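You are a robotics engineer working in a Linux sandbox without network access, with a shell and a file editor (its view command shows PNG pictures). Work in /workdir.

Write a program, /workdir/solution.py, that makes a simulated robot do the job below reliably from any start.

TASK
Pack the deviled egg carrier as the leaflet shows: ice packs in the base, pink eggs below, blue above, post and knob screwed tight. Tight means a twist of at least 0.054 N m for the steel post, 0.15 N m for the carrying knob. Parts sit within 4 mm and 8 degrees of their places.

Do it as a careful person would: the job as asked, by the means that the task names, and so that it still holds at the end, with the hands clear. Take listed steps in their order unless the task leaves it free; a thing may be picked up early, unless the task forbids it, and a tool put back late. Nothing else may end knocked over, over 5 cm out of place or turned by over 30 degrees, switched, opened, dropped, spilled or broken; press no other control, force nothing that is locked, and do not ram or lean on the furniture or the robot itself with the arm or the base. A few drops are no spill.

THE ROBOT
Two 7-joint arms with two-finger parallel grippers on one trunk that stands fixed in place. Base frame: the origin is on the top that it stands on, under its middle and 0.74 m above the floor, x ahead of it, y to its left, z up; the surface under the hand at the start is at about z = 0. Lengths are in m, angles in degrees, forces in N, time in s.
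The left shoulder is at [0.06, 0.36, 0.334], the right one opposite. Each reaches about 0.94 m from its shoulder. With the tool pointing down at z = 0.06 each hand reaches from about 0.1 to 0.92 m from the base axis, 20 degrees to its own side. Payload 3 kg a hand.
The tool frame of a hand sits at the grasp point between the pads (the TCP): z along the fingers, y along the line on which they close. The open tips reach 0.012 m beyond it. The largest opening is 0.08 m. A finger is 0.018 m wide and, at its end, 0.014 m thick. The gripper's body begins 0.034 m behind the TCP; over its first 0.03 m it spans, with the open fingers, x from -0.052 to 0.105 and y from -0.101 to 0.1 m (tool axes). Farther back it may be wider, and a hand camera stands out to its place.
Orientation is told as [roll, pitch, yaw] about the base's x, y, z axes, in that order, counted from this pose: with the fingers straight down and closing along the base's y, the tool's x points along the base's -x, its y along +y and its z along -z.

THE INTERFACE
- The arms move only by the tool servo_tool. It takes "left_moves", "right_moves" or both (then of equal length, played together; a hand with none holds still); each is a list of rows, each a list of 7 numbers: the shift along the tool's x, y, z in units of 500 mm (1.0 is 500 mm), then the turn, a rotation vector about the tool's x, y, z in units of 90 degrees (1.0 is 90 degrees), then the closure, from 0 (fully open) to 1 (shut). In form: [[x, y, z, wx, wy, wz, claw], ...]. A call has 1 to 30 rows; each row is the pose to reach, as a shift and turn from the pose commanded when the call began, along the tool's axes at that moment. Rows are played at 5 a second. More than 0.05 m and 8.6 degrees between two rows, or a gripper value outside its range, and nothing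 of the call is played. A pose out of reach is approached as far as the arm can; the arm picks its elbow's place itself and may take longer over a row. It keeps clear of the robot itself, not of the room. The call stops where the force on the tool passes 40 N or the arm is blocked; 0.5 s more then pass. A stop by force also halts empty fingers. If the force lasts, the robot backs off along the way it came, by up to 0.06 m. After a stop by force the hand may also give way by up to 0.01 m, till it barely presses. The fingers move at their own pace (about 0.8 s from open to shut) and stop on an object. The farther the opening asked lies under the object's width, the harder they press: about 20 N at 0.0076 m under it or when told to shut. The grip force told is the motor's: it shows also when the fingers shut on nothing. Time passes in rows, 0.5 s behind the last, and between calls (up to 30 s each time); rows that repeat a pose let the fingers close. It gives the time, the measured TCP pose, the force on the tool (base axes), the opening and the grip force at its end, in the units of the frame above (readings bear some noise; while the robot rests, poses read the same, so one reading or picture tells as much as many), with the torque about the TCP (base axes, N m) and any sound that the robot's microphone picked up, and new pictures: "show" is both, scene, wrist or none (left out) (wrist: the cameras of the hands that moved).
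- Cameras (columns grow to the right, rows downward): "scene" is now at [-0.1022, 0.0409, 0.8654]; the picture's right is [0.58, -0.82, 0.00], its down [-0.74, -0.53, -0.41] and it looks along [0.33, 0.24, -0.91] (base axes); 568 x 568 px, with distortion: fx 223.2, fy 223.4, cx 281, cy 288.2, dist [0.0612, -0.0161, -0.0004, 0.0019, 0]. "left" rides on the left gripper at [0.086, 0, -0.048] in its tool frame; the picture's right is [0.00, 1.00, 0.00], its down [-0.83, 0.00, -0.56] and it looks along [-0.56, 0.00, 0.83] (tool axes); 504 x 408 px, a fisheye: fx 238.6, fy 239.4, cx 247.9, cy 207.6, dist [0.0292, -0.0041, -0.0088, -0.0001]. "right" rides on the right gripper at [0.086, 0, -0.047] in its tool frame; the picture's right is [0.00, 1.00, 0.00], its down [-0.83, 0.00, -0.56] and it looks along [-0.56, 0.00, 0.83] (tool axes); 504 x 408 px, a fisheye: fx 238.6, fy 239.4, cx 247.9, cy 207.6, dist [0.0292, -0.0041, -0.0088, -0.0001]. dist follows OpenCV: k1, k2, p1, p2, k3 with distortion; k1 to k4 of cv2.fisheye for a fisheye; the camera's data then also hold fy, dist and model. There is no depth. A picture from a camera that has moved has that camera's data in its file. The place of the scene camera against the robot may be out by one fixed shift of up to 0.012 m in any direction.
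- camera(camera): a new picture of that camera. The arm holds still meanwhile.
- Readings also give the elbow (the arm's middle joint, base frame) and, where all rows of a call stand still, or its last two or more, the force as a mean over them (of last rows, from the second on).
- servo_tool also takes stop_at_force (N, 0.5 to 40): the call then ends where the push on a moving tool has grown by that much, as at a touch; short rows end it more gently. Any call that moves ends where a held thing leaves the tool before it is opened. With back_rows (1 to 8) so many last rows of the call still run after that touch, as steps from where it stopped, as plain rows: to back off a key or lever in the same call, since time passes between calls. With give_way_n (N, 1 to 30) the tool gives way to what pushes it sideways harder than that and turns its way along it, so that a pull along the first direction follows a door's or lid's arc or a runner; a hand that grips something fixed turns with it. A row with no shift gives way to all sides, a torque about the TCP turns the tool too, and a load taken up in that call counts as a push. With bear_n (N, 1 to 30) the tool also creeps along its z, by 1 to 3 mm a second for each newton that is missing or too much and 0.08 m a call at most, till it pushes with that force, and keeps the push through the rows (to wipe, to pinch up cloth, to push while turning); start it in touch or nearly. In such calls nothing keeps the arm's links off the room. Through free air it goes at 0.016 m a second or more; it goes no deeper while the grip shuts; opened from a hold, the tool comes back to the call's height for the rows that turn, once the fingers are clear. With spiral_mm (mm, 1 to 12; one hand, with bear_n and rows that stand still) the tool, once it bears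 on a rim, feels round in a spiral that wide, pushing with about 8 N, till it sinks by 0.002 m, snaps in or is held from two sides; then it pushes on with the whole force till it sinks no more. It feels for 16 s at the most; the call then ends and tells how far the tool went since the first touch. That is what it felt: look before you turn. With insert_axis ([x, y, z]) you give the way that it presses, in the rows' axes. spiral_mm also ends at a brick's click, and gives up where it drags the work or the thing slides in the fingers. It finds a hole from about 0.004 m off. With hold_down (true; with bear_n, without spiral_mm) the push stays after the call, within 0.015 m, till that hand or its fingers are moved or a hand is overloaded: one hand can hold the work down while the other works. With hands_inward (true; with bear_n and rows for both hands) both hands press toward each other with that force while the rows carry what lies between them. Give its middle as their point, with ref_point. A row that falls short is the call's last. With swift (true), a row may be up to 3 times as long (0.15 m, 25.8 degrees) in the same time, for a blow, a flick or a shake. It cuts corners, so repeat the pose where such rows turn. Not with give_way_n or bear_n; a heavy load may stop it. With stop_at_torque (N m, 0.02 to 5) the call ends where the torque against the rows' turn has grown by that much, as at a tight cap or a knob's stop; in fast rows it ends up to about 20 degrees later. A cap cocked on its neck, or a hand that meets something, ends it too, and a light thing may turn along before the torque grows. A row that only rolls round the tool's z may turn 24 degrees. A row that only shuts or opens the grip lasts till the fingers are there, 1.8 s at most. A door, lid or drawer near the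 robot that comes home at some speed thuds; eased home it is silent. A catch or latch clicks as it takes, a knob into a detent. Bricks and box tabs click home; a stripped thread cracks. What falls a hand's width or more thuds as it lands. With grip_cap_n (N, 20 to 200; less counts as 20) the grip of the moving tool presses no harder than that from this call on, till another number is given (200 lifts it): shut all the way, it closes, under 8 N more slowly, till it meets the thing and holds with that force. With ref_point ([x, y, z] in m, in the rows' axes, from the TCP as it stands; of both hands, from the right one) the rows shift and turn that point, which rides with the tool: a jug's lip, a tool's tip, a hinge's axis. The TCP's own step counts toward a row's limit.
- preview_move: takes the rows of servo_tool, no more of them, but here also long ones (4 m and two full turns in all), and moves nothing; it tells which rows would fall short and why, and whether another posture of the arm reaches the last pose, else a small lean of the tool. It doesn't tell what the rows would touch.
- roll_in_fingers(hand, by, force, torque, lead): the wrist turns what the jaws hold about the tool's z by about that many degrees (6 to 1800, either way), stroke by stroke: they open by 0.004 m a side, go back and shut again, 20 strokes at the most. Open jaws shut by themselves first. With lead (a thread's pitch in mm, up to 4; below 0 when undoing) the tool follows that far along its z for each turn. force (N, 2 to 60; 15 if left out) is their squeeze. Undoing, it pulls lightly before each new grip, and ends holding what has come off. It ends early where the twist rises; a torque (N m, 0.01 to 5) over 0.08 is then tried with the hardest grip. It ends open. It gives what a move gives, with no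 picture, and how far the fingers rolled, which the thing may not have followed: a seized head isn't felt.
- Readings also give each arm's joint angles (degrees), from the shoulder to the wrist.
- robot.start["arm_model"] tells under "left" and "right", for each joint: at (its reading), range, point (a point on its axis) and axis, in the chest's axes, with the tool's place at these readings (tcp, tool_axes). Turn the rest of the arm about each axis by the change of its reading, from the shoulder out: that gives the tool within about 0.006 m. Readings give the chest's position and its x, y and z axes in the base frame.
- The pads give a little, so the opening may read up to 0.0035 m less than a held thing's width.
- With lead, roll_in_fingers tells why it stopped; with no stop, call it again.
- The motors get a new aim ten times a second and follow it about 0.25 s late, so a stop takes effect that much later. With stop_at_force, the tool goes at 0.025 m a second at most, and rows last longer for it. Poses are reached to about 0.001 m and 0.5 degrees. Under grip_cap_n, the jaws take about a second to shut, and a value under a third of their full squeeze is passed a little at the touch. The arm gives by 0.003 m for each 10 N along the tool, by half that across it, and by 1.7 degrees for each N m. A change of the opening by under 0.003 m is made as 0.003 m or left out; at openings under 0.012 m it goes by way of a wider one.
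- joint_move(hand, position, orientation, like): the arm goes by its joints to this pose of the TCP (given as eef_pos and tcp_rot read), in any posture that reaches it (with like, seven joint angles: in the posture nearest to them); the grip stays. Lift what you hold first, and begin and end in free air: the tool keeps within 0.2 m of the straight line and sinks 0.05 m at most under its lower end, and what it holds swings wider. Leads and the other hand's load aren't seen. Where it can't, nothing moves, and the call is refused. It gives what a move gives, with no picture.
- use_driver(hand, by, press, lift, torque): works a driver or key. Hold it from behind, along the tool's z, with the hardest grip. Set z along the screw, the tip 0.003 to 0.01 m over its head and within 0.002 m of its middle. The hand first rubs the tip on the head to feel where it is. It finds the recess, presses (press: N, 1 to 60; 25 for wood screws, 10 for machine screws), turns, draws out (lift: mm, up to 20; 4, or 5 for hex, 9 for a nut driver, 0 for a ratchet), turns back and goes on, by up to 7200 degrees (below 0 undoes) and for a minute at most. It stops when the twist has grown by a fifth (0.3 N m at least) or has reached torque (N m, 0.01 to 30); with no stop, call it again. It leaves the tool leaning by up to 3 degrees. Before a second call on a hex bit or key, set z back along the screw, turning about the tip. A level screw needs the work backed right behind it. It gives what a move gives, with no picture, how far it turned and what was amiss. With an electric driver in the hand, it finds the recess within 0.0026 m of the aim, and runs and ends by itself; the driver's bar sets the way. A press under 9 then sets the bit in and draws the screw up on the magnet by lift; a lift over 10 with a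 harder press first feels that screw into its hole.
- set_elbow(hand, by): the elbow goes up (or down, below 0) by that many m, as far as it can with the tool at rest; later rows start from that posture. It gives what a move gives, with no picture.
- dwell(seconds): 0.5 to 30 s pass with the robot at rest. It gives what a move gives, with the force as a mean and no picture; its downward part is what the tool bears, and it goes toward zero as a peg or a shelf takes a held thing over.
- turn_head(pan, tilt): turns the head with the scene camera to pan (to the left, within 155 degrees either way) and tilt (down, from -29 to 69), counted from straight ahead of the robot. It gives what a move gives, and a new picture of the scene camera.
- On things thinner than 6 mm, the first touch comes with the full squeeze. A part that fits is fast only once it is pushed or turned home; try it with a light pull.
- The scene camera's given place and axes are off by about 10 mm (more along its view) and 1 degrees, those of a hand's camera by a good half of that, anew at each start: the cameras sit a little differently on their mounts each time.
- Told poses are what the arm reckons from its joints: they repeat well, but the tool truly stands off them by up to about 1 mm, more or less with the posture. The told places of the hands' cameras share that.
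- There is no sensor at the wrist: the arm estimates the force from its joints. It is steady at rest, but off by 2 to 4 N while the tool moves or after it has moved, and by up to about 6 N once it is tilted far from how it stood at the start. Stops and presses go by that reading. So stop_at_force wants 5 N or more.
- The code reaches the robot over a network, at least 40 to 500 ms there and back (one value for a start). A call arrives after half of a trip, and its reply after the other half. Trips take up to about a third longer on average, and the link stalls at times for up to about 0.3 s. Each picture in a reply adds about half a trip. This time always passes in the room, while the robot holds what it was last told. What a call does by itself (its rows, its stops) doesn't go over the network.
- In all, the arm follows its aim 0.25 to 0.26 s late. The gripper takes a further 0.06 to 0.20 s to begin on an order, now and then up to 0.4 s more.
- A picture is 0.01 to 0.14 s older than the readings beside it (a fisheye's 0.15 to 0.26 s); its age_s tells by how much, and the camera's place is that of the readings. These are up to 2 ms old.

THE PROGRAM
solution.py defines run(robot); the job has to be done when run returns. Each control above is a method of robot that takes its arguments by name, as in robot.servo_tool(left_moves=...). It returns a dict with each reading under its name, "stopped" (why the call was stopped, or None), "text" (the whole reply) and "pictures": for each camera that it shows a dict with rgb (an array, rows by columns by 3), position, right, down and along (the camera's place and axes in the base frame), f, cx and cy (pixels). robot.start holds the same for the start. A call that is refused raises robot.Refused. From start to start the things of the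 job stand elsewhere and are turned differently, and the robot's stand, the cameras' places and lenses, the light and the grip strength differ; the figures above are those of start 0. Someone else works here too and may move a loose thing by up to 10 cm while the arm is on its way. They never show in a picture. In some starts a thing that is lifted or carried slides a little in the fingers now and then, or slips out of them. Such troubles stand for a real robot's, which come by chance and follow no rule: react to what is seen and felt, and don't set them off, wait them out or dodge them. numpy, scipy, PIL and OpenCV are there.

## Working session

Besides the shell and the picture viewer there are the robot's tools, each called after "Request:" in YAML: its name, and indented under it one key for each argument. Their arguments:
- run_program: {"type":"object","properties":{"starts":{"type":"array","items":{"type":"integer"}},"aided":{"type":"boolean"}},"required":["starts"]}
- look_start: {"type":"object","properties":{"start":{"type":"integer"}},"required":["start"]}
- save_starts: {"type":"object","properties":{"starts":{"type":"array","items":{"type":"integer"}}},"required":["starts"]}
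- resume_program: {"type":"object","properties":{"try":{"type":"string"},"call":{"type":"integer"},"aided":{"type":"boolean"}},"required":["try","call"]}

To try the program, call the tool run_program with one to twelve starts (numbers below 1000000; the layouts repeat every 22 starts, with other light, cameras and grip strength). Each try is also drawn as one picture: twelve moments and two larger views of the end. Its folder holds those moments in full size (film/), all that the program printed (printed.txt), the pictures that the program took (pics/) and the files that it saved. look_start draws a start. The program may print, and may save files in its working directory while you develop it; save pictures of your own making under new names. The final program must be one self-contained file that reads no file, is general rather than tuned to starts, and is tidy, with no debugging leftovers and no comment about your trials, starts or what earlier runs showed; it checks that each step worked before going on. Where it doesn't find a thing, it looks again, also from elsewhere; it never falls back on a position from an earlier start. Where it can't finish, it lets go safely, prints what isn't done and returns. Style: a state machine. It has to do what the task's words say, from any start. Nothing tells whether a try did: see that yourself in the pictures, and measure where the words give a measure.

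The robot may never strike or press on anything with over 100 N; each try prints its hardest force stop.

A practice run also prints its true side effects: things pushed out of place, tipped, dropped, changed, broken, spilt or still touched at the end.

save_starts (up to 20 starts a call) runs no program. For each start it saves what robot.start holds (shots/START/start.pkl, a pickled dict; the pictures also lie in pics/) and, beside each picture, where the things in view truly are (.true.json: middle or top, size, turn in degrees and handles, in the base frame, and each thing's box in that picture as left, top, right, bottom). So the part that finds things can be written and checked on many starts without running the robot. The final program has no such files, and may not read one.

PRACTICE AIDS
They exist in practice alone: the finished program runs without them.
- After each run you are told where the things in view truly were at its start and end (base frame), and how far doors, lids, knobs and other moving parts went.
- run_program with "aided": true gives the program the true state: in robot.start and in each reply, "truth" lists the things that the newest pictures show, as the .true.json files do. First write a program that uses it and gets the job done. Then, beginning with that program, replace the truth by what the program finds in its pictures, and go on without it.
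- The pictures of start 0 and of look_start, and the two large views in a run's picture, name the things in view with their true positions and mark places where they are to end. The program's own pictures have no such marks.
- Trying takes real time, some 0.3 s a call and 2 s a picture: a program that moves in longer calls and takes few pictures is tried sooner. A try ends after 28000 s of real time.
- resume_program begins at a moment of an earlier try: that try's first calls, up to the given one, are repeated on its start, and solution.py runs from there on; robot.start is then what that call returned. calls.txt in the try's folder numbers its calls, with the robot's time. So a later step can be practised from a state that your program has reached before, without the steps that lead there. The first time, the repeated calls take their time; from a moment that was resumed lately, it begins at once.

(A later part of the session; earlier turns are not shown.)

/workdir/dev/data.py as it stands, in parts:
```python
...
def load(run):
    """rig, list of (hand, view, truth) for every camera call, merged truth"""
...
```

```bash
cd /workdir && cat src/e_find.py src/c_view.py
```

```text
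# ---------------------------------------------------------------------------------------------------------------------
# Finding things in pictures
# ---------------------------------------------------------------------------------------------------------------------

CELL = .003
EDGE_WEIGHT = .5
BARE = .55
STAND_WIDTH = .42
STAND_SLOPE = 1.4
CLUTTER_HEIGHT = .08

# How far a pose may be off: metres along the thing's x, y, z and radians about them.
FLAT = np.array([.02, .02, .0005, 1e-4, 1e-4, .5])
FREE = np.array([.02, .02, .01, .3, .3, .5])


def outline(view, points, count=64):
    """Points spread round the outline of a convex piece as a view sees it, and the outward direction in the picture."""
    ways = points - view.place
    axes = np.linalg.svd(ways.mean(0)[None])[2]
    seen = ways @ axes.T
    flat = seen[:, 1:] / np.abs(seen[:, :1]).clip(1e-3)
    ring = cv2.convexHull(np.float32(flat * 1000), returnPoints=False)[:, 0]
    corners = points[np.append(ring, ring[0])]
    unit = (corners - view.place) / np.linalg.norm(corners - view.place, axis=1, keepdims=True)
    run = np.append(0, np.cumsum(np.linalg.norm(np.diff(unit, axis=0), axis=1))) * view.focal[0]
    stops = np.linspace(0, run[-1], int(np.clip(run[-1] / 3, 10, count)), endpoint=False)
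    behind, here, ahead = (np.column_stack([np.interp(stops + by, run[:-1], column, period=run[-1])
                                            for column in corners[:-1].T]) for by in (-1, 0, 1))
    along = view.project(ahead) - view.project(behind)
    outward = along[:, ::-1] * (1, -1) / np.linalg.norm(along, axis=1, keepdims=True).clip(1e-9)
    return here, outward * np.sign((outward * (view.project(here) - view.project(points.mean(0)))).sum())


def edges(view, image, points, outward, reach):
    """Across each outline point, the offset in pixels at which a look ends (NaN if nowhere), and if it is in view."""
    offsets = np.arange(-reach - 3, reach + 3.1, .5)
    pixels = view.project(points)[:, None] + offsets[:, None] * outward[:, None]
    values, seen = view.sample(image, None, pixels)
    seen = seen[:, np.abs(offsets) < 3.1].all(1)
    drop = np.minimum(values[:, :-12], values[:, 3:-9]) - np.maximum(values[:, 9:-3], values[:, 12:])
    slope = values[:, 5:-7] - values[:, 7:-5]
    best = np.argmax((drop.clip(None, .8) + .5 * slope.clip(0, 1)) * np.exp(-.5 * (offsets[6:-6] / reach) ** 2), axis=1)
    rows = np.arange(len(points))
    colours = view.sample(view.rgb, None, pixels)[0].astype(float)
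    change = np.linalg.norm(colours[:, 2:] - colours[:, :-2], axis=-1)
    window = best[:, None] + np.arange(1, 10)
    weights = change[rows[:, None], window] ** 3 + 1e-9
    found = (offsets[window + 1] * weights).sum(1) / weights.sum(1)
    return np.where(seen & (drop[rows, best] > .3), found, np.nan), seen


def nudged(frame, by):
    step = np.eye(4)
    step[:3, :3], step[:3, 3] = cv2.Rodrigues(by[3:])[0], by[:3]
    return frame @ step


def marks_of(pieces, frame, views, reach, hidden=None):
    """The edges that lie near a thing's outlines, view by view; and how many outline points are in view."""
    marks, in_view = [], 0
    for view, (corners, look, roughness) in itertools.product(views, pieces):
        points, outward = outline(view, carried(frame, corners))
        offsets, seen = edges(view, view.likeness(look), points, outward, reach)
        if hidden is not None:
            seen &= ~hidden(view, points)
        used = seen & ~np.isnan(offsets)
        in_view += int(seen.sum())
        slack = np.hypot(1, roughness * view.focal[0] / np.linalg.norm(points.mean(0) - view.place))
        aims, outward = ((view.project(points) * outward).sum(1) + offsets) / slack, outward / slack
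        marks.append((view, carried(np.linalg.inv(frame), points[used]), outward[used], aims[used]))
    return marks, in_view


def misses(marks, frame):
    """By how many pixels a thing's outlines miss those edges if it has a given pose."""
    return np.concatenate([(view.project(carried(frame, own)) * outward).sum(1) - aims
                           for view, own, outward, aims in marks] + [[]])


def fit(pieces, guess, views, doubt, reaches=(8, 5, 3, 2), hidden=None):
    """Moves a guessed pose till its outlines lie on the edges in the pictures.

    Gives the pose, the share of the outline in view that agrees with it, and how many outline points were in view.
    """
    by = np.zeros(6)
    for reach in reaches:
        marks, in_view = marks_of(pieces, nudged(guess, by), views, reach, hidden)
        miss = misses(marks, nudged(guess, by))
        slopes = np.column_stack([(misses(marks, nudged(guess, by + step)) - miss) / 1e-5 for step in np.eye(6) * 1e-5])
        step = np.zeros(6)
        for tolerance in np.geomspace(reach, reach / 4, 5):
            weighted = slopes.T / (1 + ((miss + slopes @ step) / tolerance) ** 2) ** 2 / 4
            step = -np.linalg.solve(weighted @ slopes + np.diag(doubt ** -2), weighted @ miss + by / doubt ** 2)
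        by = by + step
    frame = nudged(guess, by)
    return frame, float((np.abs(misses(marks, frame)) < 1.2).sum() / max(in_view, 1)), in_view


def shared_details(views):
    """For details that two views show: the numbers of both views, and the sight lines in their cameras' axes."""
    sift = cv2.SIFT_create(nfeatures=1200, contrastThreshold=.012, enable_precise_upscale=True)
    details, pairs = [], []
    for view in views:
        grey = cv2.normalize(view.tint[..., 2].clip(2.5, None), None, 0, 255, cv2.NORM_MINMAX, cv2.CV_8U)
        points, codes = sift.detectAndCompute(grey, cv2.erode(view.clear, np.ones((7, 7))))
        details.append((view.sight(cv2.KeyPoint_convert(points)), codes, np.array([point.size for point in points])))
    for a, b in itertools.combinations(range(len(views)), 2):
        for best, second in cv2.BFMatcher().knnMatch(details[a][1], details[b][1], k=2):
            if best.distance < .75 * second.distance and details[a][2][best.queryIdx] < 9:
                pairs.append((a, b, *details[a][0][best.queryIdx], *details[b][0][best.trainIdx]))
    return np.array(pairs).reshape(-1, 8)


def calibrate(views, pairs, things=()):
    """Finds how the hand cameras truly sit: so that the sight lines to shared details meet.

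    That leaves their height open. It is settled by things that stand on the table, whose places are refined as well.
    """
    cameras = list({view.camera: None for view in views})
    a, b = pairs[:, :2].T.astype(int)

    def unpacked(values):
        fixes, slips = values[:6 * len(cameras)].reshape(-1, 6), values[6 * len(cameras):].reshape(-1, 3)
        for view in views:
            view.camera.fix = fixes[cameras.index(view.camera)]
            view.aim()
        return [level(thing.frame, 0.) @ pose(x, y, 0, 1000 * turn) for thing, (x, y, turn) in zip(things, slips)]

    def all_misses(values):
        frames = unpacked(values)
        places, axes = np.array([view.place for view in views]), np.array([view.axes for view in views])
        first, second = np.einsum('nij,nj->ni', axes[a], pairs[:, 2:5]), np.einsum('nij,nj->ni', axes[b], pairs[:, 5:])
        span = places[b] - places[a]
        scale = np.sqrt((np.cross(first, span) ** 2 + np.cross(second, span) ** 2).sum(1) + 1e-12)
        return np.concatenate([(np.cross(first, second) * span).sum(1) / scale * views[0].focal[0], values * 10]
                              + [EDGE_WEIGHT * misses(each, frame) for each, frame in zip(marks, frames)])

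    values = np.concatenate([camera.fix for camera in cameras] + [np.zeros(3 * len(things))])
    for tolerance in (1, .5, .3) if things else (4, 2, 1, .5, .3):
        marks = [marks_of(thing.kind.outlines[:1], frame, views_of(views, frame, 12), 1.5 + 2 * tolerance)[0]
                 for thing, frame in zip(things, unpacked(values))]
        values = least_squares(all_misses, values, loss='cauchy', f_scale=tolerance, x_scale=.01, ftol=1e-4).x
    for thing, frame in zip(things, unpacked(values)):
        thing.frame = frame


def views_of(views, frame, count=6):
    """The nearest views that have a place in clear sight."""
    point = frame[None, :3, 3] + (0, 0, .01)
    views = [view for view in views if view.sample(view.clear, point)[1][0]]
    return sorted(views, key=lambda view: np.linalg.norm(view.place - point))[:count]


def from_above(views, look, xs, ys, height):
    """How like a look each cell of a level plane is, as a mean over the views; and whether any view sees it."""
    grid = table_grid(xs, ys, height)
    total, weight = np.zeros((2, len(xs), len(ys)), np.float32)
    for view in views:
        values, seen = view.sample(view.likeness(look), grid)
        if look == 'pale':
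            on_wood = seen * view.sample(view.likeness('wood yolk'), grid)[0]
            usual = cv2.blur(values * on_wood, (99, 99)) / (cv2.blur(on_wood, (99, 99)) + 1e-6)
            values = ((values - usual) * on_wood).clip(-.5, 1.2)
        nearness = seen * ((view.place[2] - height) / ((grid - view.place) ** 2).sum(-1)) ** 2
        total += values * nearness
        weight += nearness
    return total / (weight + 1e-9), weight > 0


def candidates(kind, views, xs, ys, count, floor=0.):
    """The likeliest poses of a kind of thing that lies at some height, by how well its mark fits the views from above."""
    height, half_x, half_y, corner, band, look = kind.mark
    image, seen = from_above(views, look, xs, ys, floor + height)
    span = np.arange(-(size := int((np.hypot(half_x, half_y) + .02) / CELL)), size + 1) * CELL
    yaws = np.arange(0, 360 / kind.turns, 10 if half_x > .03 else 22.5) if kind.turns and corner < half_x else [0.]
    scores = []
    for yaw in yaws:
        rim = plan_distance(table_grid(span, span), np.array(box(pose(yaw=yaw), half_x, half_y, 0, corner)))[0]
        inside, around = (rim < 0) & (rim > -band), (rim > .003) & (rim < .016)
        scores.append(cv2.filter2D(image, -1, inside / inside.sum() - around / around.sum()))
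    best, score = np.argmax(scores, 0), np.max(scores, 0) * seen
    found = []
    while len(found) < count and score.max() > .22:
        i, j = np.unravel_index(np.argmax(score), score.shape)
        found.append((pose(xs[i], ys[j], floor, yaws[best[i, j]]), score[i, j]))
        cv2.circle(score, (int(j), int(i)), int(max(1.6 * half_y, .03) / CELL), 0, -1)
    return found


def pin_down(kind, guess, views, doubt):
    """A thing's pose from a rough place, with its turn still open; and how well the pictures agree."""
    views = views_of(views, guess)
    if not views:
        return guess, 0.
    round_mark = kind.mark[3] == kind.mark[1]
    yaws = [0] if kind.turns != 2 or kind in (PACK, BOARD) else np.arange(0, 180, 22.5) if round_mark else (0, 90)
    trials = [fit(kind.outlines, guess @ pose(yaw=yaw), views[:4], doubt, (7, 5, 3)) for yaw in yaws]
    return fit(kind.outlines, max(trials, key=lambda trial: trial[1])[0], views, doubt, (5, 3, 2, 2))[:2]


def find(kind, views, xs, ys, count, taken):
    """Up to count things of a kind that lie on the table outside the boxes that are taken, the surest first."""
    found = []
    for guess, score in candidates(kind, views, xs, ys, count + 8):
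        others = np.array(taken + [each for _, frame in found for each in boxes_of(kind, frame)])
        if plan_distance(guess[:3, 3], others)[0].min() > .004:
            frame, agreement = pin_down(kind, guess, views, FREE if kind in EGGS else FLAT)
            if agreement > .45 and apart(frame, guess) < .015:
                found.append((agreement + score, frame))
    return [frame for _, frame in sorted(found, key=lambda each: -each[0])[:count]]


def find_stands(views, walls):
    """The leaflets' sloping stands along the back wall, as wedges."""
    xs, ys = np.arange(walls[0] - .25, walls[0] - .06, CELL), np.arange(-.9, walls[1] - .01, CELL)
    wood = from_above(views, 'wood', xs, ys, 0.)[0]
    covered = np.percentile(wood[xs > walls[0] - .185], 85, axis=0) < BARE
    covered = np.concatenate([[0], cv2.medianBlur(np.uint8(covered)[None], 9)[0], [0]])
    stands = []
    for first, last in np.flatnonzero(np.diff(covered)).reshape(-1, 2):
        if (last - first) * CELL > STAND_WIDTH / 2:
            bare = wood[xs < walls[0] - .13, max(first, last - int(STAND_WIDTH / CELL)):last] > BARE
            feet = xs[np.argmax(np.cumsum(bare - .3, 0), 0)]
            depth = walls[0] - (np.median(feet[feet > xs[0]]) if (feet > xs[0]).any() else xs[0])
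            stands.append(box(pose(walls[0] - depth / 2, ys[last - 3] - STAND_WIDTH / 2), depth / 2,
                              STAND_WIDTH / 2 + .008, STAND_SLOPE * depth / 2, slope=STAND_SLOPE))
    return stands


def find_clutter(views, walls, known):
    """Tiles that cover whatever else stands on the table or is not seen. By the back wall, that may be a stand."""
    xs, ys = np.arange(.09, walls[0] - .04, .01), np.arange(-.7, walls[1] - .03, .01)
    from_known = plan_distance(table_grid(xs, ys)[:, :, None], np.array(known))[0].min(-1)
    filled = (from_above(views, 'wood', xs, ys, 0.)[0] < BARE) & (from_known > .015)
    filled = cv2.morphologyEx(np.uint8(filled), cv2.MORPH_OPEN, np.ones((3, 3)))
    tiles = filled[:len(xs) // 3 * 3, :len(ys) // 3 * 3].reshape(len(xs) // 3, 3, -1, 3).sum((1, 3))
    tops = (STAND_SLOPE * (xs[:, None] - walls[0] + .23) * (from_known > .1)).clip(CLUTTER_HEIGHT)
    return [box(pose(xs[i], ys[j]), .022, .022, tops[i, j], .01) for i, j in np.argwhere(tiles > 1) * 3 + 1]


# ---------------------------------------------------------------------------------------------------------------------
# Pictures
# ---------------------------------------------------------------------------------------------------------------------

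# Each material's range of tints, as log(red / green) and log(blue / green) counted from the table's wood.
TINTS = {'wood': ((.02, .06), (-.1, -.38)), 'white': ((-.27, .37), (-.24, .2)), 'teal': ((-.62, .35), (-2.5, .2)),
         'navy': ((-.68, .95), (-1., 1.2)), 'blue': ((-.48, .48), (-.68, .68)), 'pink': ((.04, .47), (.3, .56)),
         'yolk': ((-.07, -.6), (0, -1.5)), 'red': ((.6, -.1), (2., .2)), 'green': ((-.7, -.4), (-1.8, -.5))}
SHADES = {'pale': 3, 'dark': -2}


class Camera:
    """What is learnt about one camera: how it truly sits on its mount, and how it renders the table's wood."""

    def __init__(self):
        self.fix = np.zeros(6)
        self.wood = None


class View:
    """One picture with its geometry. Pixels that show the robot itself or the lens's border are masked out."""

    def __init__(self, picture, camera, robot_balls):
        self.camera = camera
        self.rgb = np.asarray(picture['rgb'])
        self.told_place = np.array(picture['position'], float)
        axes = np.array([picture['right'], picture['down'], picture['along']], float).T
        self.told_axes = Rotation.from_matrix(axes).as_matrix()
        self.focal = np.array([picture['f'], picture['fy']])
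        self.centre = np.array([picture['cx'], picture['cy']])
        self.dist = np.array(picture['dist'], float)
        self.fisheye = picture['model'] == 'fisheye'
        self.aim()
        self.clear = self.clear_pixels(robot_balls)
        red, green, blue = cv2.split(np.log(cv2.GaussianBlur(self.rgb.astype(np.float32), (0, 0), .7) + 3))
        self.tint = np.dstack([red - green, blue - green, (red + green + blue) / 3])

    @cached_property
    def shares(self):
        """For each material, how likely each pixel is to show it."""
        tints, weights = self.tint[..., :2] - self.camera.wood[:2].astype(np.float32), []
        for start, end in np.float32(list(TINTS.values())):
            along = ((tints - start) @ (end - start) / ((end - start) ** 2).sum()).clip(0, 1)
            miss = ((tints - start - along[..., None] * (end - start)) ** 2).sum(-1)
            weights.append(1 / (miss + .003) ** 2)
        return dict(zip(TINTS, np.uint8(255 * (weights / np.sum(weights, 0)))))

    def likeness(self, look):
        """An image that is about 1 higher on surfaces of that look than beside them."""
        if look == 'cool':
            return ((np.float32(self.camera.wood[0] - .06) - self.tint[..., 0]) / .2).clip(0, 1)
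        if look in SHADES:
            return SHADES[look] * self.tint[..., 2]
        return sum(self.shares[name] / np.float32(255) for name in look.split())

    def aim(self):
        self.place = self.told_place + self.told_axes @ self.camera.fix[:3]
        self.axes = self.told_axes @ cv2.Rodrigues(self.camera.fix[3:])[0]

    def project(self, points):
        seen, k = (points - self.place) @ self.axes, self.dist
        if self.fisheye:
            radius = np.hypot(seen[..., 0], seen[..., 1]) + 1e-12
            angle = np.arctan2(radius, seen[..., 2])
            bent = angle * np.polyval([*k[3::-1], 1], np.minimum(angle, 1.3) ** 2)
            return seen[..., :2] * (bent / radius)[..., None] * self.focal + self.centre
        flat = seen[..., :2] / np.maximum(seen[..., 2:], 1e-3)
        square = (flat ** 2).sum(-1, keepdims=True)
        bent = flat * np.polyval([k[4], k[1], k[0], 1], np.minimum(square, 3.5))
        return (bent + 2 * flat * (flat @ k[[3, 2]])[..., None] + square * k[[3, 2]]) * self.focal + self.centre

    def sight(self, pixels):
        """Directions of a hand camera's pixels, in the camera's own axes."""
        flat = (pixels - self.centre) / self.focal
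        bent = np.linalg.norm(flat, axis=-1, keepdims=True) + 1e-12
        angle = bent
        for _ in range(6):
            angle = bent / np.polyval([*self.dist[3::-1], 1], angle ** 2)
        return np.concatenate([flat * np.sin(angle) / bent, np.cos(angle)], -1)

    def clear_pixels(self, robot_balls):
        clear = np.full(self.rgb.shape[:2], 0 if self.fisheye else 1, np.uint8)
        if self.fisheye:
            cv2.circle(clear, tuple(int(v) for v in self.centre), int(1.08 * self.focal[0]), 1, -1)
            clear[int(self.centre[1] + .58 * self.focal[1]):] = 0
        clear[:2] = clear[-2:] = clear[:, :2] = clear[:, -2:] = 0
        turns = np.linspace(0, 2 * np.pi, 12, endpoint=False)
        for *middle, radius in robot_balls:
            way = np.array(middle) - self.place
            if way @ self.axes[:, 2] > radius / 2 and np.linalg.norm(way) > 1.5 * radius:
                across = np.linalg.svd(way[None])[2][1:]
                rim = middle + 1.1 * radius * np.column_stack([np.cos(turns), np.sin(turns)]) @ across
                cv2.fillPoly(clear, [self.project(rim).clip(-3000, 3000).round().astype(np.int32)], 0)
        return clear

    def sample(self, image, points, pixels=None):
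        """An image's values where points are seen, and whether they are in clear view."""
        pixels = self.project(points) if pixels is None else pixels
        grid = pixels.reshape(len(pixels), -1, 2).clip(-9, 3000).astype(np.float32)
        values = cv2.remap(image, grid, None, cv2.INTER_LINEAR).reshape(pixels.shape[:-1] + image.shape[2:])
        return values, cv2.remap(self.clear, grid, None, cv2.INTER_NEAREST).reshape(pixels.shape[:-1]) > 0


def table_grid(xs, ys, height=0.):
    return np.stack([*np.meshgrid(xs, ys, indexing='ij'), np.full((len(xs), len(ys)), height)], -1)


def learn_wood(views):
    """Notes for each camera the tint of the table, which is the reddest of the large surfaces that it sees."""
    grid = table_grid(np.arange(.05, .7, .01), np.arange(-.4, .9, .01))
    for camera in {view.camera for view in views}:
        samples = [view.sample(view.tint, grid) for view in views if view.camera is camera]
        tints = np.vstack([tint[seen] for tint, seen in samples] + [np.zeros((1, 3))])
        low, high = np.percentile(tints[:, 0], (65, 90))
        camera.wood = np.median(tints[(tints[:, 0] >= low) & (tints[:, 0] <= high)], 0)


def find_walls(views):
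    """The x of the back wall and the y of the left wall: the lines at which the table's wood ends. None if unseen."""
    lines = np.arange(0, 1.1, .003), np.arange(-.6, 1.4, .003)
    support = [np.zeros(len(line)) for line in lines]
    for view in views:
        tint, seen = view.sample(view.tint, table_grid(*lines))
        red = cv2.blur(tint[..., 0] - view.camera.wood[0], (3, 3))
        for axis in (0, 1):
            inner, outer = np.roll(red, 3, axis), np.roll(red, -3, axis)
            wood = seen & (np.abs(red) < .09)
            ends = np.roll(wood, 3, axis) & np.roll(wood, 8, axis) & np.roll(seen, -3, axis) & (inner - outer > .08)
            beyond = np.roll(wood, -12, axis)
            support[axis] += ((inner - outer).clip(0, .2) / .2 * ends - 2 * beyond).sum(1 - axis)
    support = [np.convolve(counts, np.ones(3) / 3, 'same') for counts in support]
    if min(counts.max() for counts in support) < 12:
        return None
    return np.array([line[np.argmax(counts)] for line, counts in zip(lines, support)])
```

```bash
cd /workdir && cat src/b_room.py; sed -n 1,75p src/a_arm.py
```

```text
# ---------------------------------------------------------------------------------------------------------------------
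# Free room and ways through it
# ---------------------------------------------------------------------------------------------------------------------

FAR_ENOUGH = .04
ARM_MARGIN = .025
HAND_MARGIN = .003
WALL_MARGIN = .006
TRUNK_MARGIN = .012
TRAVEL_MARGIN = .02
LOAD_TILT = 40.


def box(frame, half_x, half_y, top, corner=0., slope=0.):
    """An upright box that stands on the table, with rounded corners and a top that may rise along its x."""
    return [frame[0, 3], frame[1, 3], np.radians(yaw_of(frame)), half_x, half_y, corner, top, slope]


ROBOT_FEET = [box(pose(0, 0), .075, .045, .12, .02), box(pose(.02, .36), .115, .1, .022, .03),
              box(pose(.02, -.36), .115, .1, .022, .03)]


def plan_distance(points, boxes):
    """Signed distance in plan view between points and boxes, pair by pair, and each point's x along its box."""
    dx, dy = points[..., 0] - boxes[..., 0], points[..., 1] - boxes[..., 1]
    cos, sin = np.cos(boxes[..., 2]), np.sin(boxes[..., 2])
    along = dx * cos + dy * sin
    qx = np.abs(along) - boxes[..., 3] + boxes[..., 5]
    qy = np.abs(dy * cos - dx * sin) - boxes[..., 4] + boxes[..., 5]
    return np.hypot(qx.clip(0), qy.clip(0)) + np.maximum(qx, qy).clip(None, 0) - boxes[..., 5], along


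def box_gap(spheres, boxes):
    """For each set of balls, the least gap to any box, counted up to FAR_ENOUGH."""
    flat = spheres.reshape(-1, 4)
    gaps = np.full(len(flat), FAR_ENOUGH)
    tops = boxes[:, 6] + boxes[:, 7] * boxes[:, 3]
    low = np.flatnonzero(flat[:, 2] - flat[:, 3] < tops.max() + FAR_ENOUGH)
    reach = flat[low, 3:] + FAR_ENOUGH
    near = cdist(flat[low, :2], boxes[:, :2]) < np.hypot(boxes[:, 3], boxes[:, 4]) + reach
    ball, which = np.nonzero(near & (flat[low, 2:3] - reach < tops))
    points, boxes = flat[low[ball]], boxes[which]
    side, along = plan_distance(points, boxes)
    above = (points[:, 2] - boxes[:, 6] - boxes[:, 7] * along) / np.hypot(1, boxes[:, 7])
    distance = np.hypot(side.clip(0), above.clip(0)) + np.maximum(side, above).clip(None, 0)
    np.minimum.at(gaps, low[ball], distance - points[:, 3])
    return gaps.reshape(spheres.shape[:-1]).min(-1)


def hand_shape(opening):
    return np.vstack([HAND_BALLS + (0, 0, 0, HAND_MARGIN), finger_balls(opening)])


class Space:
    """The room that one arm has between the table, the walls, things on the table and the rest of the robot."""

    def __init__(self, hand, walls, boxes, other_joints=None, opening=.08, load=None, load_up=None):
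        self.hand, self.walls, self.load_up = hand, walls, load_up
        self.boxes = np.array(ROBOT_FEET + list(boxes))
        self.other = None if other_joints is None else whole_arm(OTHER[hand], other_joints) + (0, 0, 0, .03)
        self.tool_shape = np.vstack([hand_shape(opening)] + ([] if load is None else [load]))

    def room_gap(self, spheres):
        to_walls = (self.walls - WALL_MARGIN - spheres[..., :2]).min(-1)
        gap = np.minimum((np.minimum(to_walls, spheres[..., 2]) - spheres[..., 3]).min(-1), box_gap(spheres, self.boxes))
        return gap if self.other is None else np.minimum(gap, ball_gap(spheres, self.other))

    def tool_gap(self, tools, shapes=None):
        spheres = placed_balls(tools, self.tool_shape if shapes is None else shapes)
        return np.minimum(self.room_gap(spheres), ball_gap(spheres, TRUNK_BALLS) - TRUNK_MARGIN)

    def arm_gap(self, frames):
        links = self.room_gap(arm_balls(self.hand, frames, (1, 2, 3, 4, 5)) + (0, 0, 0, ARM_MARGIN))
        trunk = ball_gap(arm_balls(self.hand, frames, (2, 3, 4, 5)), TRUNK_BALLS)
        upper = arm_balls(self.hand, frames, (0, 1))[..., None, :, :]
        outer = np.concatenate([arm_balls(self.hand, frames, (4, 5)) + (0, 0, 0, ARM_MARGIN),
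                                placed_balls(frames[..., 7, :, :], self.tool_shape[::2])], -2)[..., None, :]
        own = (np.linalg.norm(outer[..., :3] - upper[..., :3], axis=-1) - outer[..., 3] - upper[..., 3]).min((-1, -2))
        return np.minimum(links, np.minimum(trunk, own))

    def gap(self, joints):
        frames = link_frames(self.hand, joints)
        return np.minimum(self.tool_gap(frames[..., 7, :, :]), self.arm_gap(frames))

    def free_postures(self, tool, margin=0., count=40):
        """The least strained postures at a tool pose whose links keep clear, best first."""
        options = postures(self.hand, tool)
        options = options[np.argsort(strain(options))]
        options = options[::len(options) // count + 1]
        return options[self.arm_gap(link_frames(self.hand, options)) > margin] if len(options) else options

    def route(self, start, goal, tries=120):
        """Postures that lead from start to goal through free room, or None."""
        ends = np.array([start, goal])
        end_gaps = self.gap(ends)
        end_tilt = self.load_tilt(ends).max()

        def passable(joints):
            eased = (end_gaps - .002 + .0006 * cdist(joints, ends, 'chebyshev')).min(1)
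            return (self.gap(joints) > np.minimum(eased, TRAVEL_MARGIN)) & (self.load_tilt(joints) < end_tilt + LOAD_TILT)

        def open_line(a, b):
            line = np.linspace(a, b, int(np.abs(b - a) @ (1, 1, .7, .8, .4, .4, .2) / 2.5) + 3)
            return passable(line[2::5]).all() and passable(line).all()

        if open_line(start, goal):
            return [goal]
        escapes = [(0, 0, rise) for rise in (.04, .09, .15, .22, .32)] + [(-.05, 0, .04), (0, -.05, .02)]
        tools, shares = tool_at(self.hand, ends), (.3, .5, .7)
        stops = [(shifted(tool, by), end) for tool, end in zip(tools, ends) for by in escapes]
        stops += [(shifted(tool, (0, 0, rise)), start + share * (goal - start))
                  for tool, share in zip(between(*tools, shares), shares) for rise in (.04, .15)]
        stops = [nearest_posture(self.hand, tool, like) for tool, like in stops]
        nodes = np.array([start, goal] + [joints for joints in stops if joints is not None])
        dice = np.random.default_rng(0)
        for spread in (0, 15, 35):
            if spread:
                pairs, share = dice.choice(nodes, (2, 150)), dice.random((150, 1))
                extra = pairs[0] * share + pairs[1] * (1 - share) + dice.normal(0, spread, (150, 7))
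                extra = extra.clip(JOINT_LOW + JOINT_SPARE, JOINT_HIGH - JOINT_SPARE)
                nodes = np.vstack([nodes, extra[passable(extra)][:30]])
            way = lazy_search(nodes, open_line, tries)
            if way is not None:
                return way
        return None

    def load_tilt(self, joints):
        if self.load_up is None:
            return np.zeros(len(joints))
        return np.degrees(np.arccos((tool_at(self.hand, joints)[:, 2, :3] @ self.load_up).clip(-1, 1)))


def nearest_posture(hand, tool, like, within=75.):
    """The posture at a tool pose that is most like a given one, or None if there is only a quite different one."""
    last = (like[6] + np.arange(-45, 45.1, 1.)).clip(JOINT_LOW[6] + JOINT_SPARE[6], JOINT_HIGH[6] - JOINT_SPARE[6])
    options = postures(hand, tool, last)
    options = options[np.abs(options - like).max(1, initial=0) < within]
    return options[np.argmin(((options - like) ** 2).sum(1))] if len(options) else None


def lazy_search(nodes, open_line, tries):
    """The quickest chain from node 0 to node 1, where a link is only tested once the best chain needs it."""
    cost = cdist(nodes, nodes, 'chebyshev') + .2 * cdist(nodes, nodes) + 40
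    cost[0, 1] = cost[1, 0] = 0
    tested = set()
    for _ in range(tries):
        before = dijkstra(cost, indices=1, return_predecessors=True)[1]
        if before[0] < 0:
            return None
        chain = [0]
        while chain[-1] != 1:
            chain.append(before[chain[-1]])
        for a, b in zip(chain, chain[1:]):
            if (a, b) not in tested and not open_line(nodes[a], nodes[b]):
                cost[a, b] = cost[b, a] = 0
                break
            tested.add((a, b))
        else:
            return list(nodes[chain[1:]])
    return None
"""Packs the deviled egg carrier: ice packs, lower tray, pink eggs, post, upper tray, blue eggs, cover, knob.

Lengths are in metres and angles in degrees unless a name says otherwise. Poses are 4 x 4 matrices in the base frame.
"""
import contextlib
import heapq
import itertools
from dataclasses import dataclass
from functools import cached_property

import cv2
import numpy as np
from scipy.optimize import least_squares
from scipy.sparse.csgraph import dijkstra
from scipy.spatial.distance import cdist
from scipy.spatial.transform import Rotation

HANDS = ('left', 'right')
OTHER = {'left': 'right', 'right': 'left'}


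# ---------------------------------------------------------------------------------------------------------------------
# Poses
# ---------------------------------------------------------------------------------------------------------------------

def spin(axis, radians):
    """Rotation matrices about one coordinate axis, for any array of angles."""
    cos, sin = np.cos(radians), np.sin(radians)
    a, b = (axis + 1) % 3, (axis + 2) % 3
    out = np.zeros(np.shape(radians) + (3, 3))
    out[..., axis, axis] = 1
    out[..., a, a] = out[..., b, b] = cos
    out[..., a, b], out[..., b, a] = -sin, sin
    return out


def pose(x=0., y=0., z=0., yaw=0., pitch=0., roll=0.):
    out = np.eye(4)
    out[:3, :3] = spin(2, np.radians(yaw)) @ spin(1, np.radians(pitch)) @ spin(0, np.radians(roll))
    out[:3, 3] = x, y, z
    return out


SAME = np.eye(4)
HALF_TURN = pose(yaw=180)
DOWN = np.diag([-1., 1., -1., 1.])


def shifted(frame, by):
    out = frame.copy()
    out[..., :3, 3] += by
    return out


def carried(frame, points):
    return points @ np.swapaxes(frame[..., :3, :3], -1, -2) + frame[..., None, :3, 3]


def yaw_of(frame):
    return float(np.degrees(np.arctan2(frame[1, 0], frame[0, 0])))


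def tilt_of(frame):
    return float(np.degrees(np.arccos(min(1., abs(frame[2, 2])))))


def wrapped(angle, period=360.):
    return (angle + period / 2) % period - period / 2


def apart(a, b):
    return float(np.hypot(*(a[:2, 3] - b[:2, 3])))


def turn_between(a, b):
```

```bash
cd /workdir && cat dev/rec.py; cat dev/fits.py; ls worlds | head; ls dev; python3 - <<'E'
import json,glob
f=sorted(glob.glob('/workdir/shots/0/pics/*.true.json'))[0]
for t in json.load(open(f))[:30] if isinstance(json.load(open(f)),list) else json.load(open(f)).items(): print(str(t)[:260])
E
```

```text
class Recorder:
    """Development only: logs every call and reply, and every close fit."""
    def __init__(self, robot):
        import time
        self.r, self.start, self.Refused, self.log, self.t0, self.clock = robot, robot.start, robot.Refused, [('start', {}, robot.start)], time.time(), time.time
        self.fits, self.notes, self.marks = [], [], []
        if not all(h in (robot.start.get('pictures') or {}) for h in HANDS):
            pictures = {h: self.camera(camera=h)['pictures'][h] for h in HANDS}
            self.start = dict(self.dwell(seconds=.5), pictures=pictures); self.log[0] = ('start', {}, self.start)
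    def __getattr__(self, name):
        def call(**k):
            try:
                reply = getattr(self.r, name)(**k)
            except self.Refused as e:
                self.log.append((name, k, str(e))); self.notes.append((len(self.log) - 1, 'refused ' + str(e)[:150])); raise
            self.log.append((name, k, reply)); return reply
        return call
    def save(self, rig):
        import pickle, time, resource
        cams = {n: (c.fix, c.wood) for n, c in rig.cameras.items()}
        pickle.dump(self.log, open('log.pkl', 'wb')); pickle.dump(dict(fits=self.fits, notes=self.notes, cams=cams, marks=self.marks), open('dev.pkl', 'wb'))
        open('notes.txt', 'w').write('\n'.join(f'{i:4d} {n}' for i, n in self.notes) + '\n')
        print('calls', len(self.log), 'real', round(self.clock() - self.t0), 'cpu', round(time.process_time()), 'MB', resource.getrusage(resource.RUSAGE_SELF).ru_maxrss // 1024)


def snapshot(packer):
    t = packer.table; plain = lambda things: [dict(vars(x), kind=x.kind.name, frame=x.frame.tolist()) for x in things]
    return dict(walls=t.walls.tolist(), stands=np.array(t.stands).tolist(), clutter=np.array(t.clutter).tolist(), loose=plain(t.loose), stack=plain(t.stack),
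                parked={h: j.tolist() for h, j in packer.parked.items()}, cams={n: (c.fix.tolist(), None if c.wood is None else c.wood.tolist()) for n, c in packer.rig.cameras.items()})


def restore(packer, s):
    kinds = {k.name: k for k in (BASE, PACK, TRAY, PINK, BLUE, POST, COVER, KNOB, BLOCK, BOARD)}
    made = lambda things: [Thing(**{k: v for k, v in dict(x, kind=kinds[x['kind']], frame=np.array(x['frame'])).items() if k in Thing.__dataclass_fields__}) for x in things]
    t = packer.table = Table(np.array(s['walls'])); t.stands, t.clutter, t.loose, t.stack = s['stands'], s['clutter'], made(s['loose']), made(s['stack'])
    packer.tuned = True; packer.parked.update({h: np.array(j) for h, j in s['parked'].items()}); packer.planner = Planner(t, packer.parked)
    for n, (fix, wood) in s['cams'].items(): packer.rig.cameras[n].fix, packer.rig.cameras[n].wood = np.array(fix), None if wood is None else np.array(wood)


def run(robot):
    import sys, traceback
    rec = Recorder(robot); packer = Packer(rec); G = globals(); plain = G['sighted']; look = packer.rig.look
    def looked(name):
        view = look(name); view.index = len(rec.log) - 1; return view
    def logged(thing, views, table, *a, **k):
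        out = plain(thing, views, table, *a, **k)
        f = sys._getframe(1); f = f.f_back if f.f_code.co_name == 'look_for' else f
        rec.fits.append(dict(state=f.f_code.co_name, step=len(table.stack), held=packer.taken_at is not None and packer.plan.thing is thing, kind=thing.kind.name, guess=thing.frame.copy(), views=[getattr(v, 'index', None) for v in views], args=a, kw=k, out=out,
                             others=[(t.kind.name, t.frame.copy()) for t in table.things([thing])]))
        return out
    def say(words):
        rec.notes.append((len(rec.log) - 1, f'{packer.rig.state["time"]:5.0f} s  {words}'))
        if words.startswith(('trouble', 'not ', 'the carrier')): print(rec.notes[-1][1][:110])
    sat = G['sits']
    def sits_(thing, step, table, strict):
        out = sat(thing, step, table, strict); off = np.linalg.inv(nearest_seat(thing, step, table)) @ thing.frame
        if sys._getframe(1).f_code.co_name == 'check': say(f'   off by {(off[:3, 3] * 1000).round(1)} mm, turned {wrapped(yaw_of(off), 180):.1f}, tilted {tilt_of(off):.1f} {out}')
        return out
    G['sits'] = sits_
    chosen = G['next_move']
    def moved(planner, joints):
        p, step = chosen(planner, joints)
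        if p: say(f'PLAN {p.hand} {p.thing.kind.name} at {p.thing.frame[:3, 3].round(3)} lean {tilt_of(p.take.tool):.0f} width {p.grip.width:.3f} cost {p.cost:.1f} ' + ('' if step else f'to {p.put.tool[:2, 3].round(3)}'))
        return p, step
    choose = packer.choose
    def choose_():
        rec.marks.append((packer.rig.state['time'], snapshot(packer)))
        if len(packer.table.stack) >= G.get('STOP_AT', 99): return None
        return choose()
    choose_.__name__ = 'choose'
    packer.rig.look, G['sighted'], packer.say, G['next_move'], packer.choose = looked, logged, say, moved, choose_
    if 'RESUME' in G:
        restore(packer, G['RESUME']); packer.get_bearings = choose_
    try:
        G['probe'](packer) if 'probe' in G else packer.run()
    except Exception:
        rec.notes.append((len(rec.log) - 1, traceback.format_exc())); print(traceback.format_exc()[-600:])
    finally:
        rec.save(packer.rig)
"""fits.py RUN [filter]: the close fits of a run against the truth; replay(run, i) gives what is needed to redo one."""
import sys; sys.path.insert(0,'/workdir/dev')
from data import *
from calls import rundir, getlog
NAME={v.name:k for k,v in KINDS.items()}; KIND={v.name:v for v in KINDS.values()}
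def height(kind): return max(t[2] for t in kind.tiers)
def truth_of(log,i,kind,near):
    L=[t for t in log[i][2].get('truth') or [] if t['name']==NAME[kind.name]]
    return min(L,key=lambda t:np.linalg.norm(np.array(t['centre'])-near[:3,3])) if L else None
def err(kind,F,t):
    if F is None or t is None: return None
    c=(F@(0,0,height(kind)/2,1))[:3]; d=level(F)[:3,:3].T@(c-t['centre'])
    return np.r_[d*1000,wrapped(yaw_of(F)-t['yaw'],360/kind.turns) if kind.turns else 0,tilt_of(F),t['tilt']]
def fmt(e): return 'None' if e is None else '[%5.1f %5.1f %5.1f] yaw %5.1f tilt %4.1f/%4.1f'%tuple(e)
class Run:
    def __init__(s,name):
        s.dir=rundir(name); s.log=getlog(name); s.dev=pickle.load(open(s.dir+'/dev.pkl','rb')); s.fits=s.dev['fits']
        s.rig=Rig(Fake(s.log[0][2]))
        for n,(fix,wood) in s.dev['cams'].items(): s.rig.cameras[n].fix,s.rig.cameras[n].wood=fix,wood
    def view(s,i):
        for _,_,r in s.log[:i+1]: s.rig.state.update(r if isinstance(r,dict) else {})
        n,k,r=s.log[i]; v=s.rig.view_of(k['camera'],r['pictures'][k['camera']]); v.tool=s.rig.tool(k['camera']); v.index=i; return v
    def table(s,f):
        T=Table(None); T.loose=[Thing(KIND[n],F) for n,F in f['others']]; return T
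if __name__=='__main__':
    for name in sys.argv[1].split(','):
        R=Run(name)
        for j,f in enumerate(R.fits):
            i=f['views'][0] if f['views'] else None
            if i is None or len(f['views'])>1: continue
            kind=KIND[f['kind']]; t=truth_of(R.log,i,kind,f['guess'])
            line=f"{j:3d} c{i} s{f['step']} {f['state'][:6]:6s} {'held' if f['held'] else '    '} {f['kind']:9s} guess {fmt(err(kind,f['guess'],t))} | out {fmt(err(kind,f['out'],t))}"
            if len(sys.argv)<3 or all(w in line for w in sys.argv[2:]): print(line)
def draw(view,kind,frames,scale=2):
    im=cv2.resize(view.rgb,None,fx=scale,fy=scale,interpolation=cv2.INTER_CUBIC)
    for F,col in zip(frames,((255,0,0),(0,255,0),(255,255,0))):
        if F is None: continue
        for pts,_,_ in kind.outlines:
            for p in view.project(outline(view,carried(F,pts))[0]): cv2.circle(im,tuple(int(round((x+.5)*scale-.5)) for x in p),1,col,-1)
    return im
0.pkl
1.pkl
10.pkl
11.pkl
12.pkl
13.pkl
14.pkl
15.pkl
16.pkl
17.pkl
ba0.py
bench.py
calls.py
cam.py
data.py
ed.py
eggs.py
events.py
fits.py
fix0.pkl
kin.py
kin_part.py
lay.py
mkworld.py
mock.py
mock2.py
mod.py
p1.py
p10.py
p11.py
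p12.py
p13.py
p14.py
p15.py
p2.py
p3.py
p4.py
p5.py
p6.py
p7.py
p8.py
p9.py
packs.py
pics.py
plib.py
q1.py
q10.py
q11.py
q12.py
q13.py
q14.py
q2.py
q3.py
q4.py
q5.py
q6.py
q7.py
q8.py
q9.py
qlib.py
rec.py
replay.py
resume.py
rolls.py
s1.py
stats.py
t_cal.py
t_cand.py
t_close.py
t_err.py
t_fall.py
t_find.py
t_job.py
t_moved.py
t_plan.py
t_shape.py
t_stock.py
t_stuck.py
t_wall.py
t_wood.py
t_world.py
tints.pkl
truecal.py
worst.py
yaws.py
('time_s', 0.0)
('things', [{'name': 'carrier base', 'centre': [0.301, 0.43, 0.017], 'size': [0.15, 0.134, 0.034], 'yaw': -89.0, 'tilt': 0, 'foot_top_z': [0.0, 0.034], 'box': [157, 14, 300, 120]}, {'name': 'ice pack', 'centre': [0.414, 0.416, 0.01], 'size': [0.114, 0.03, 0.02
```

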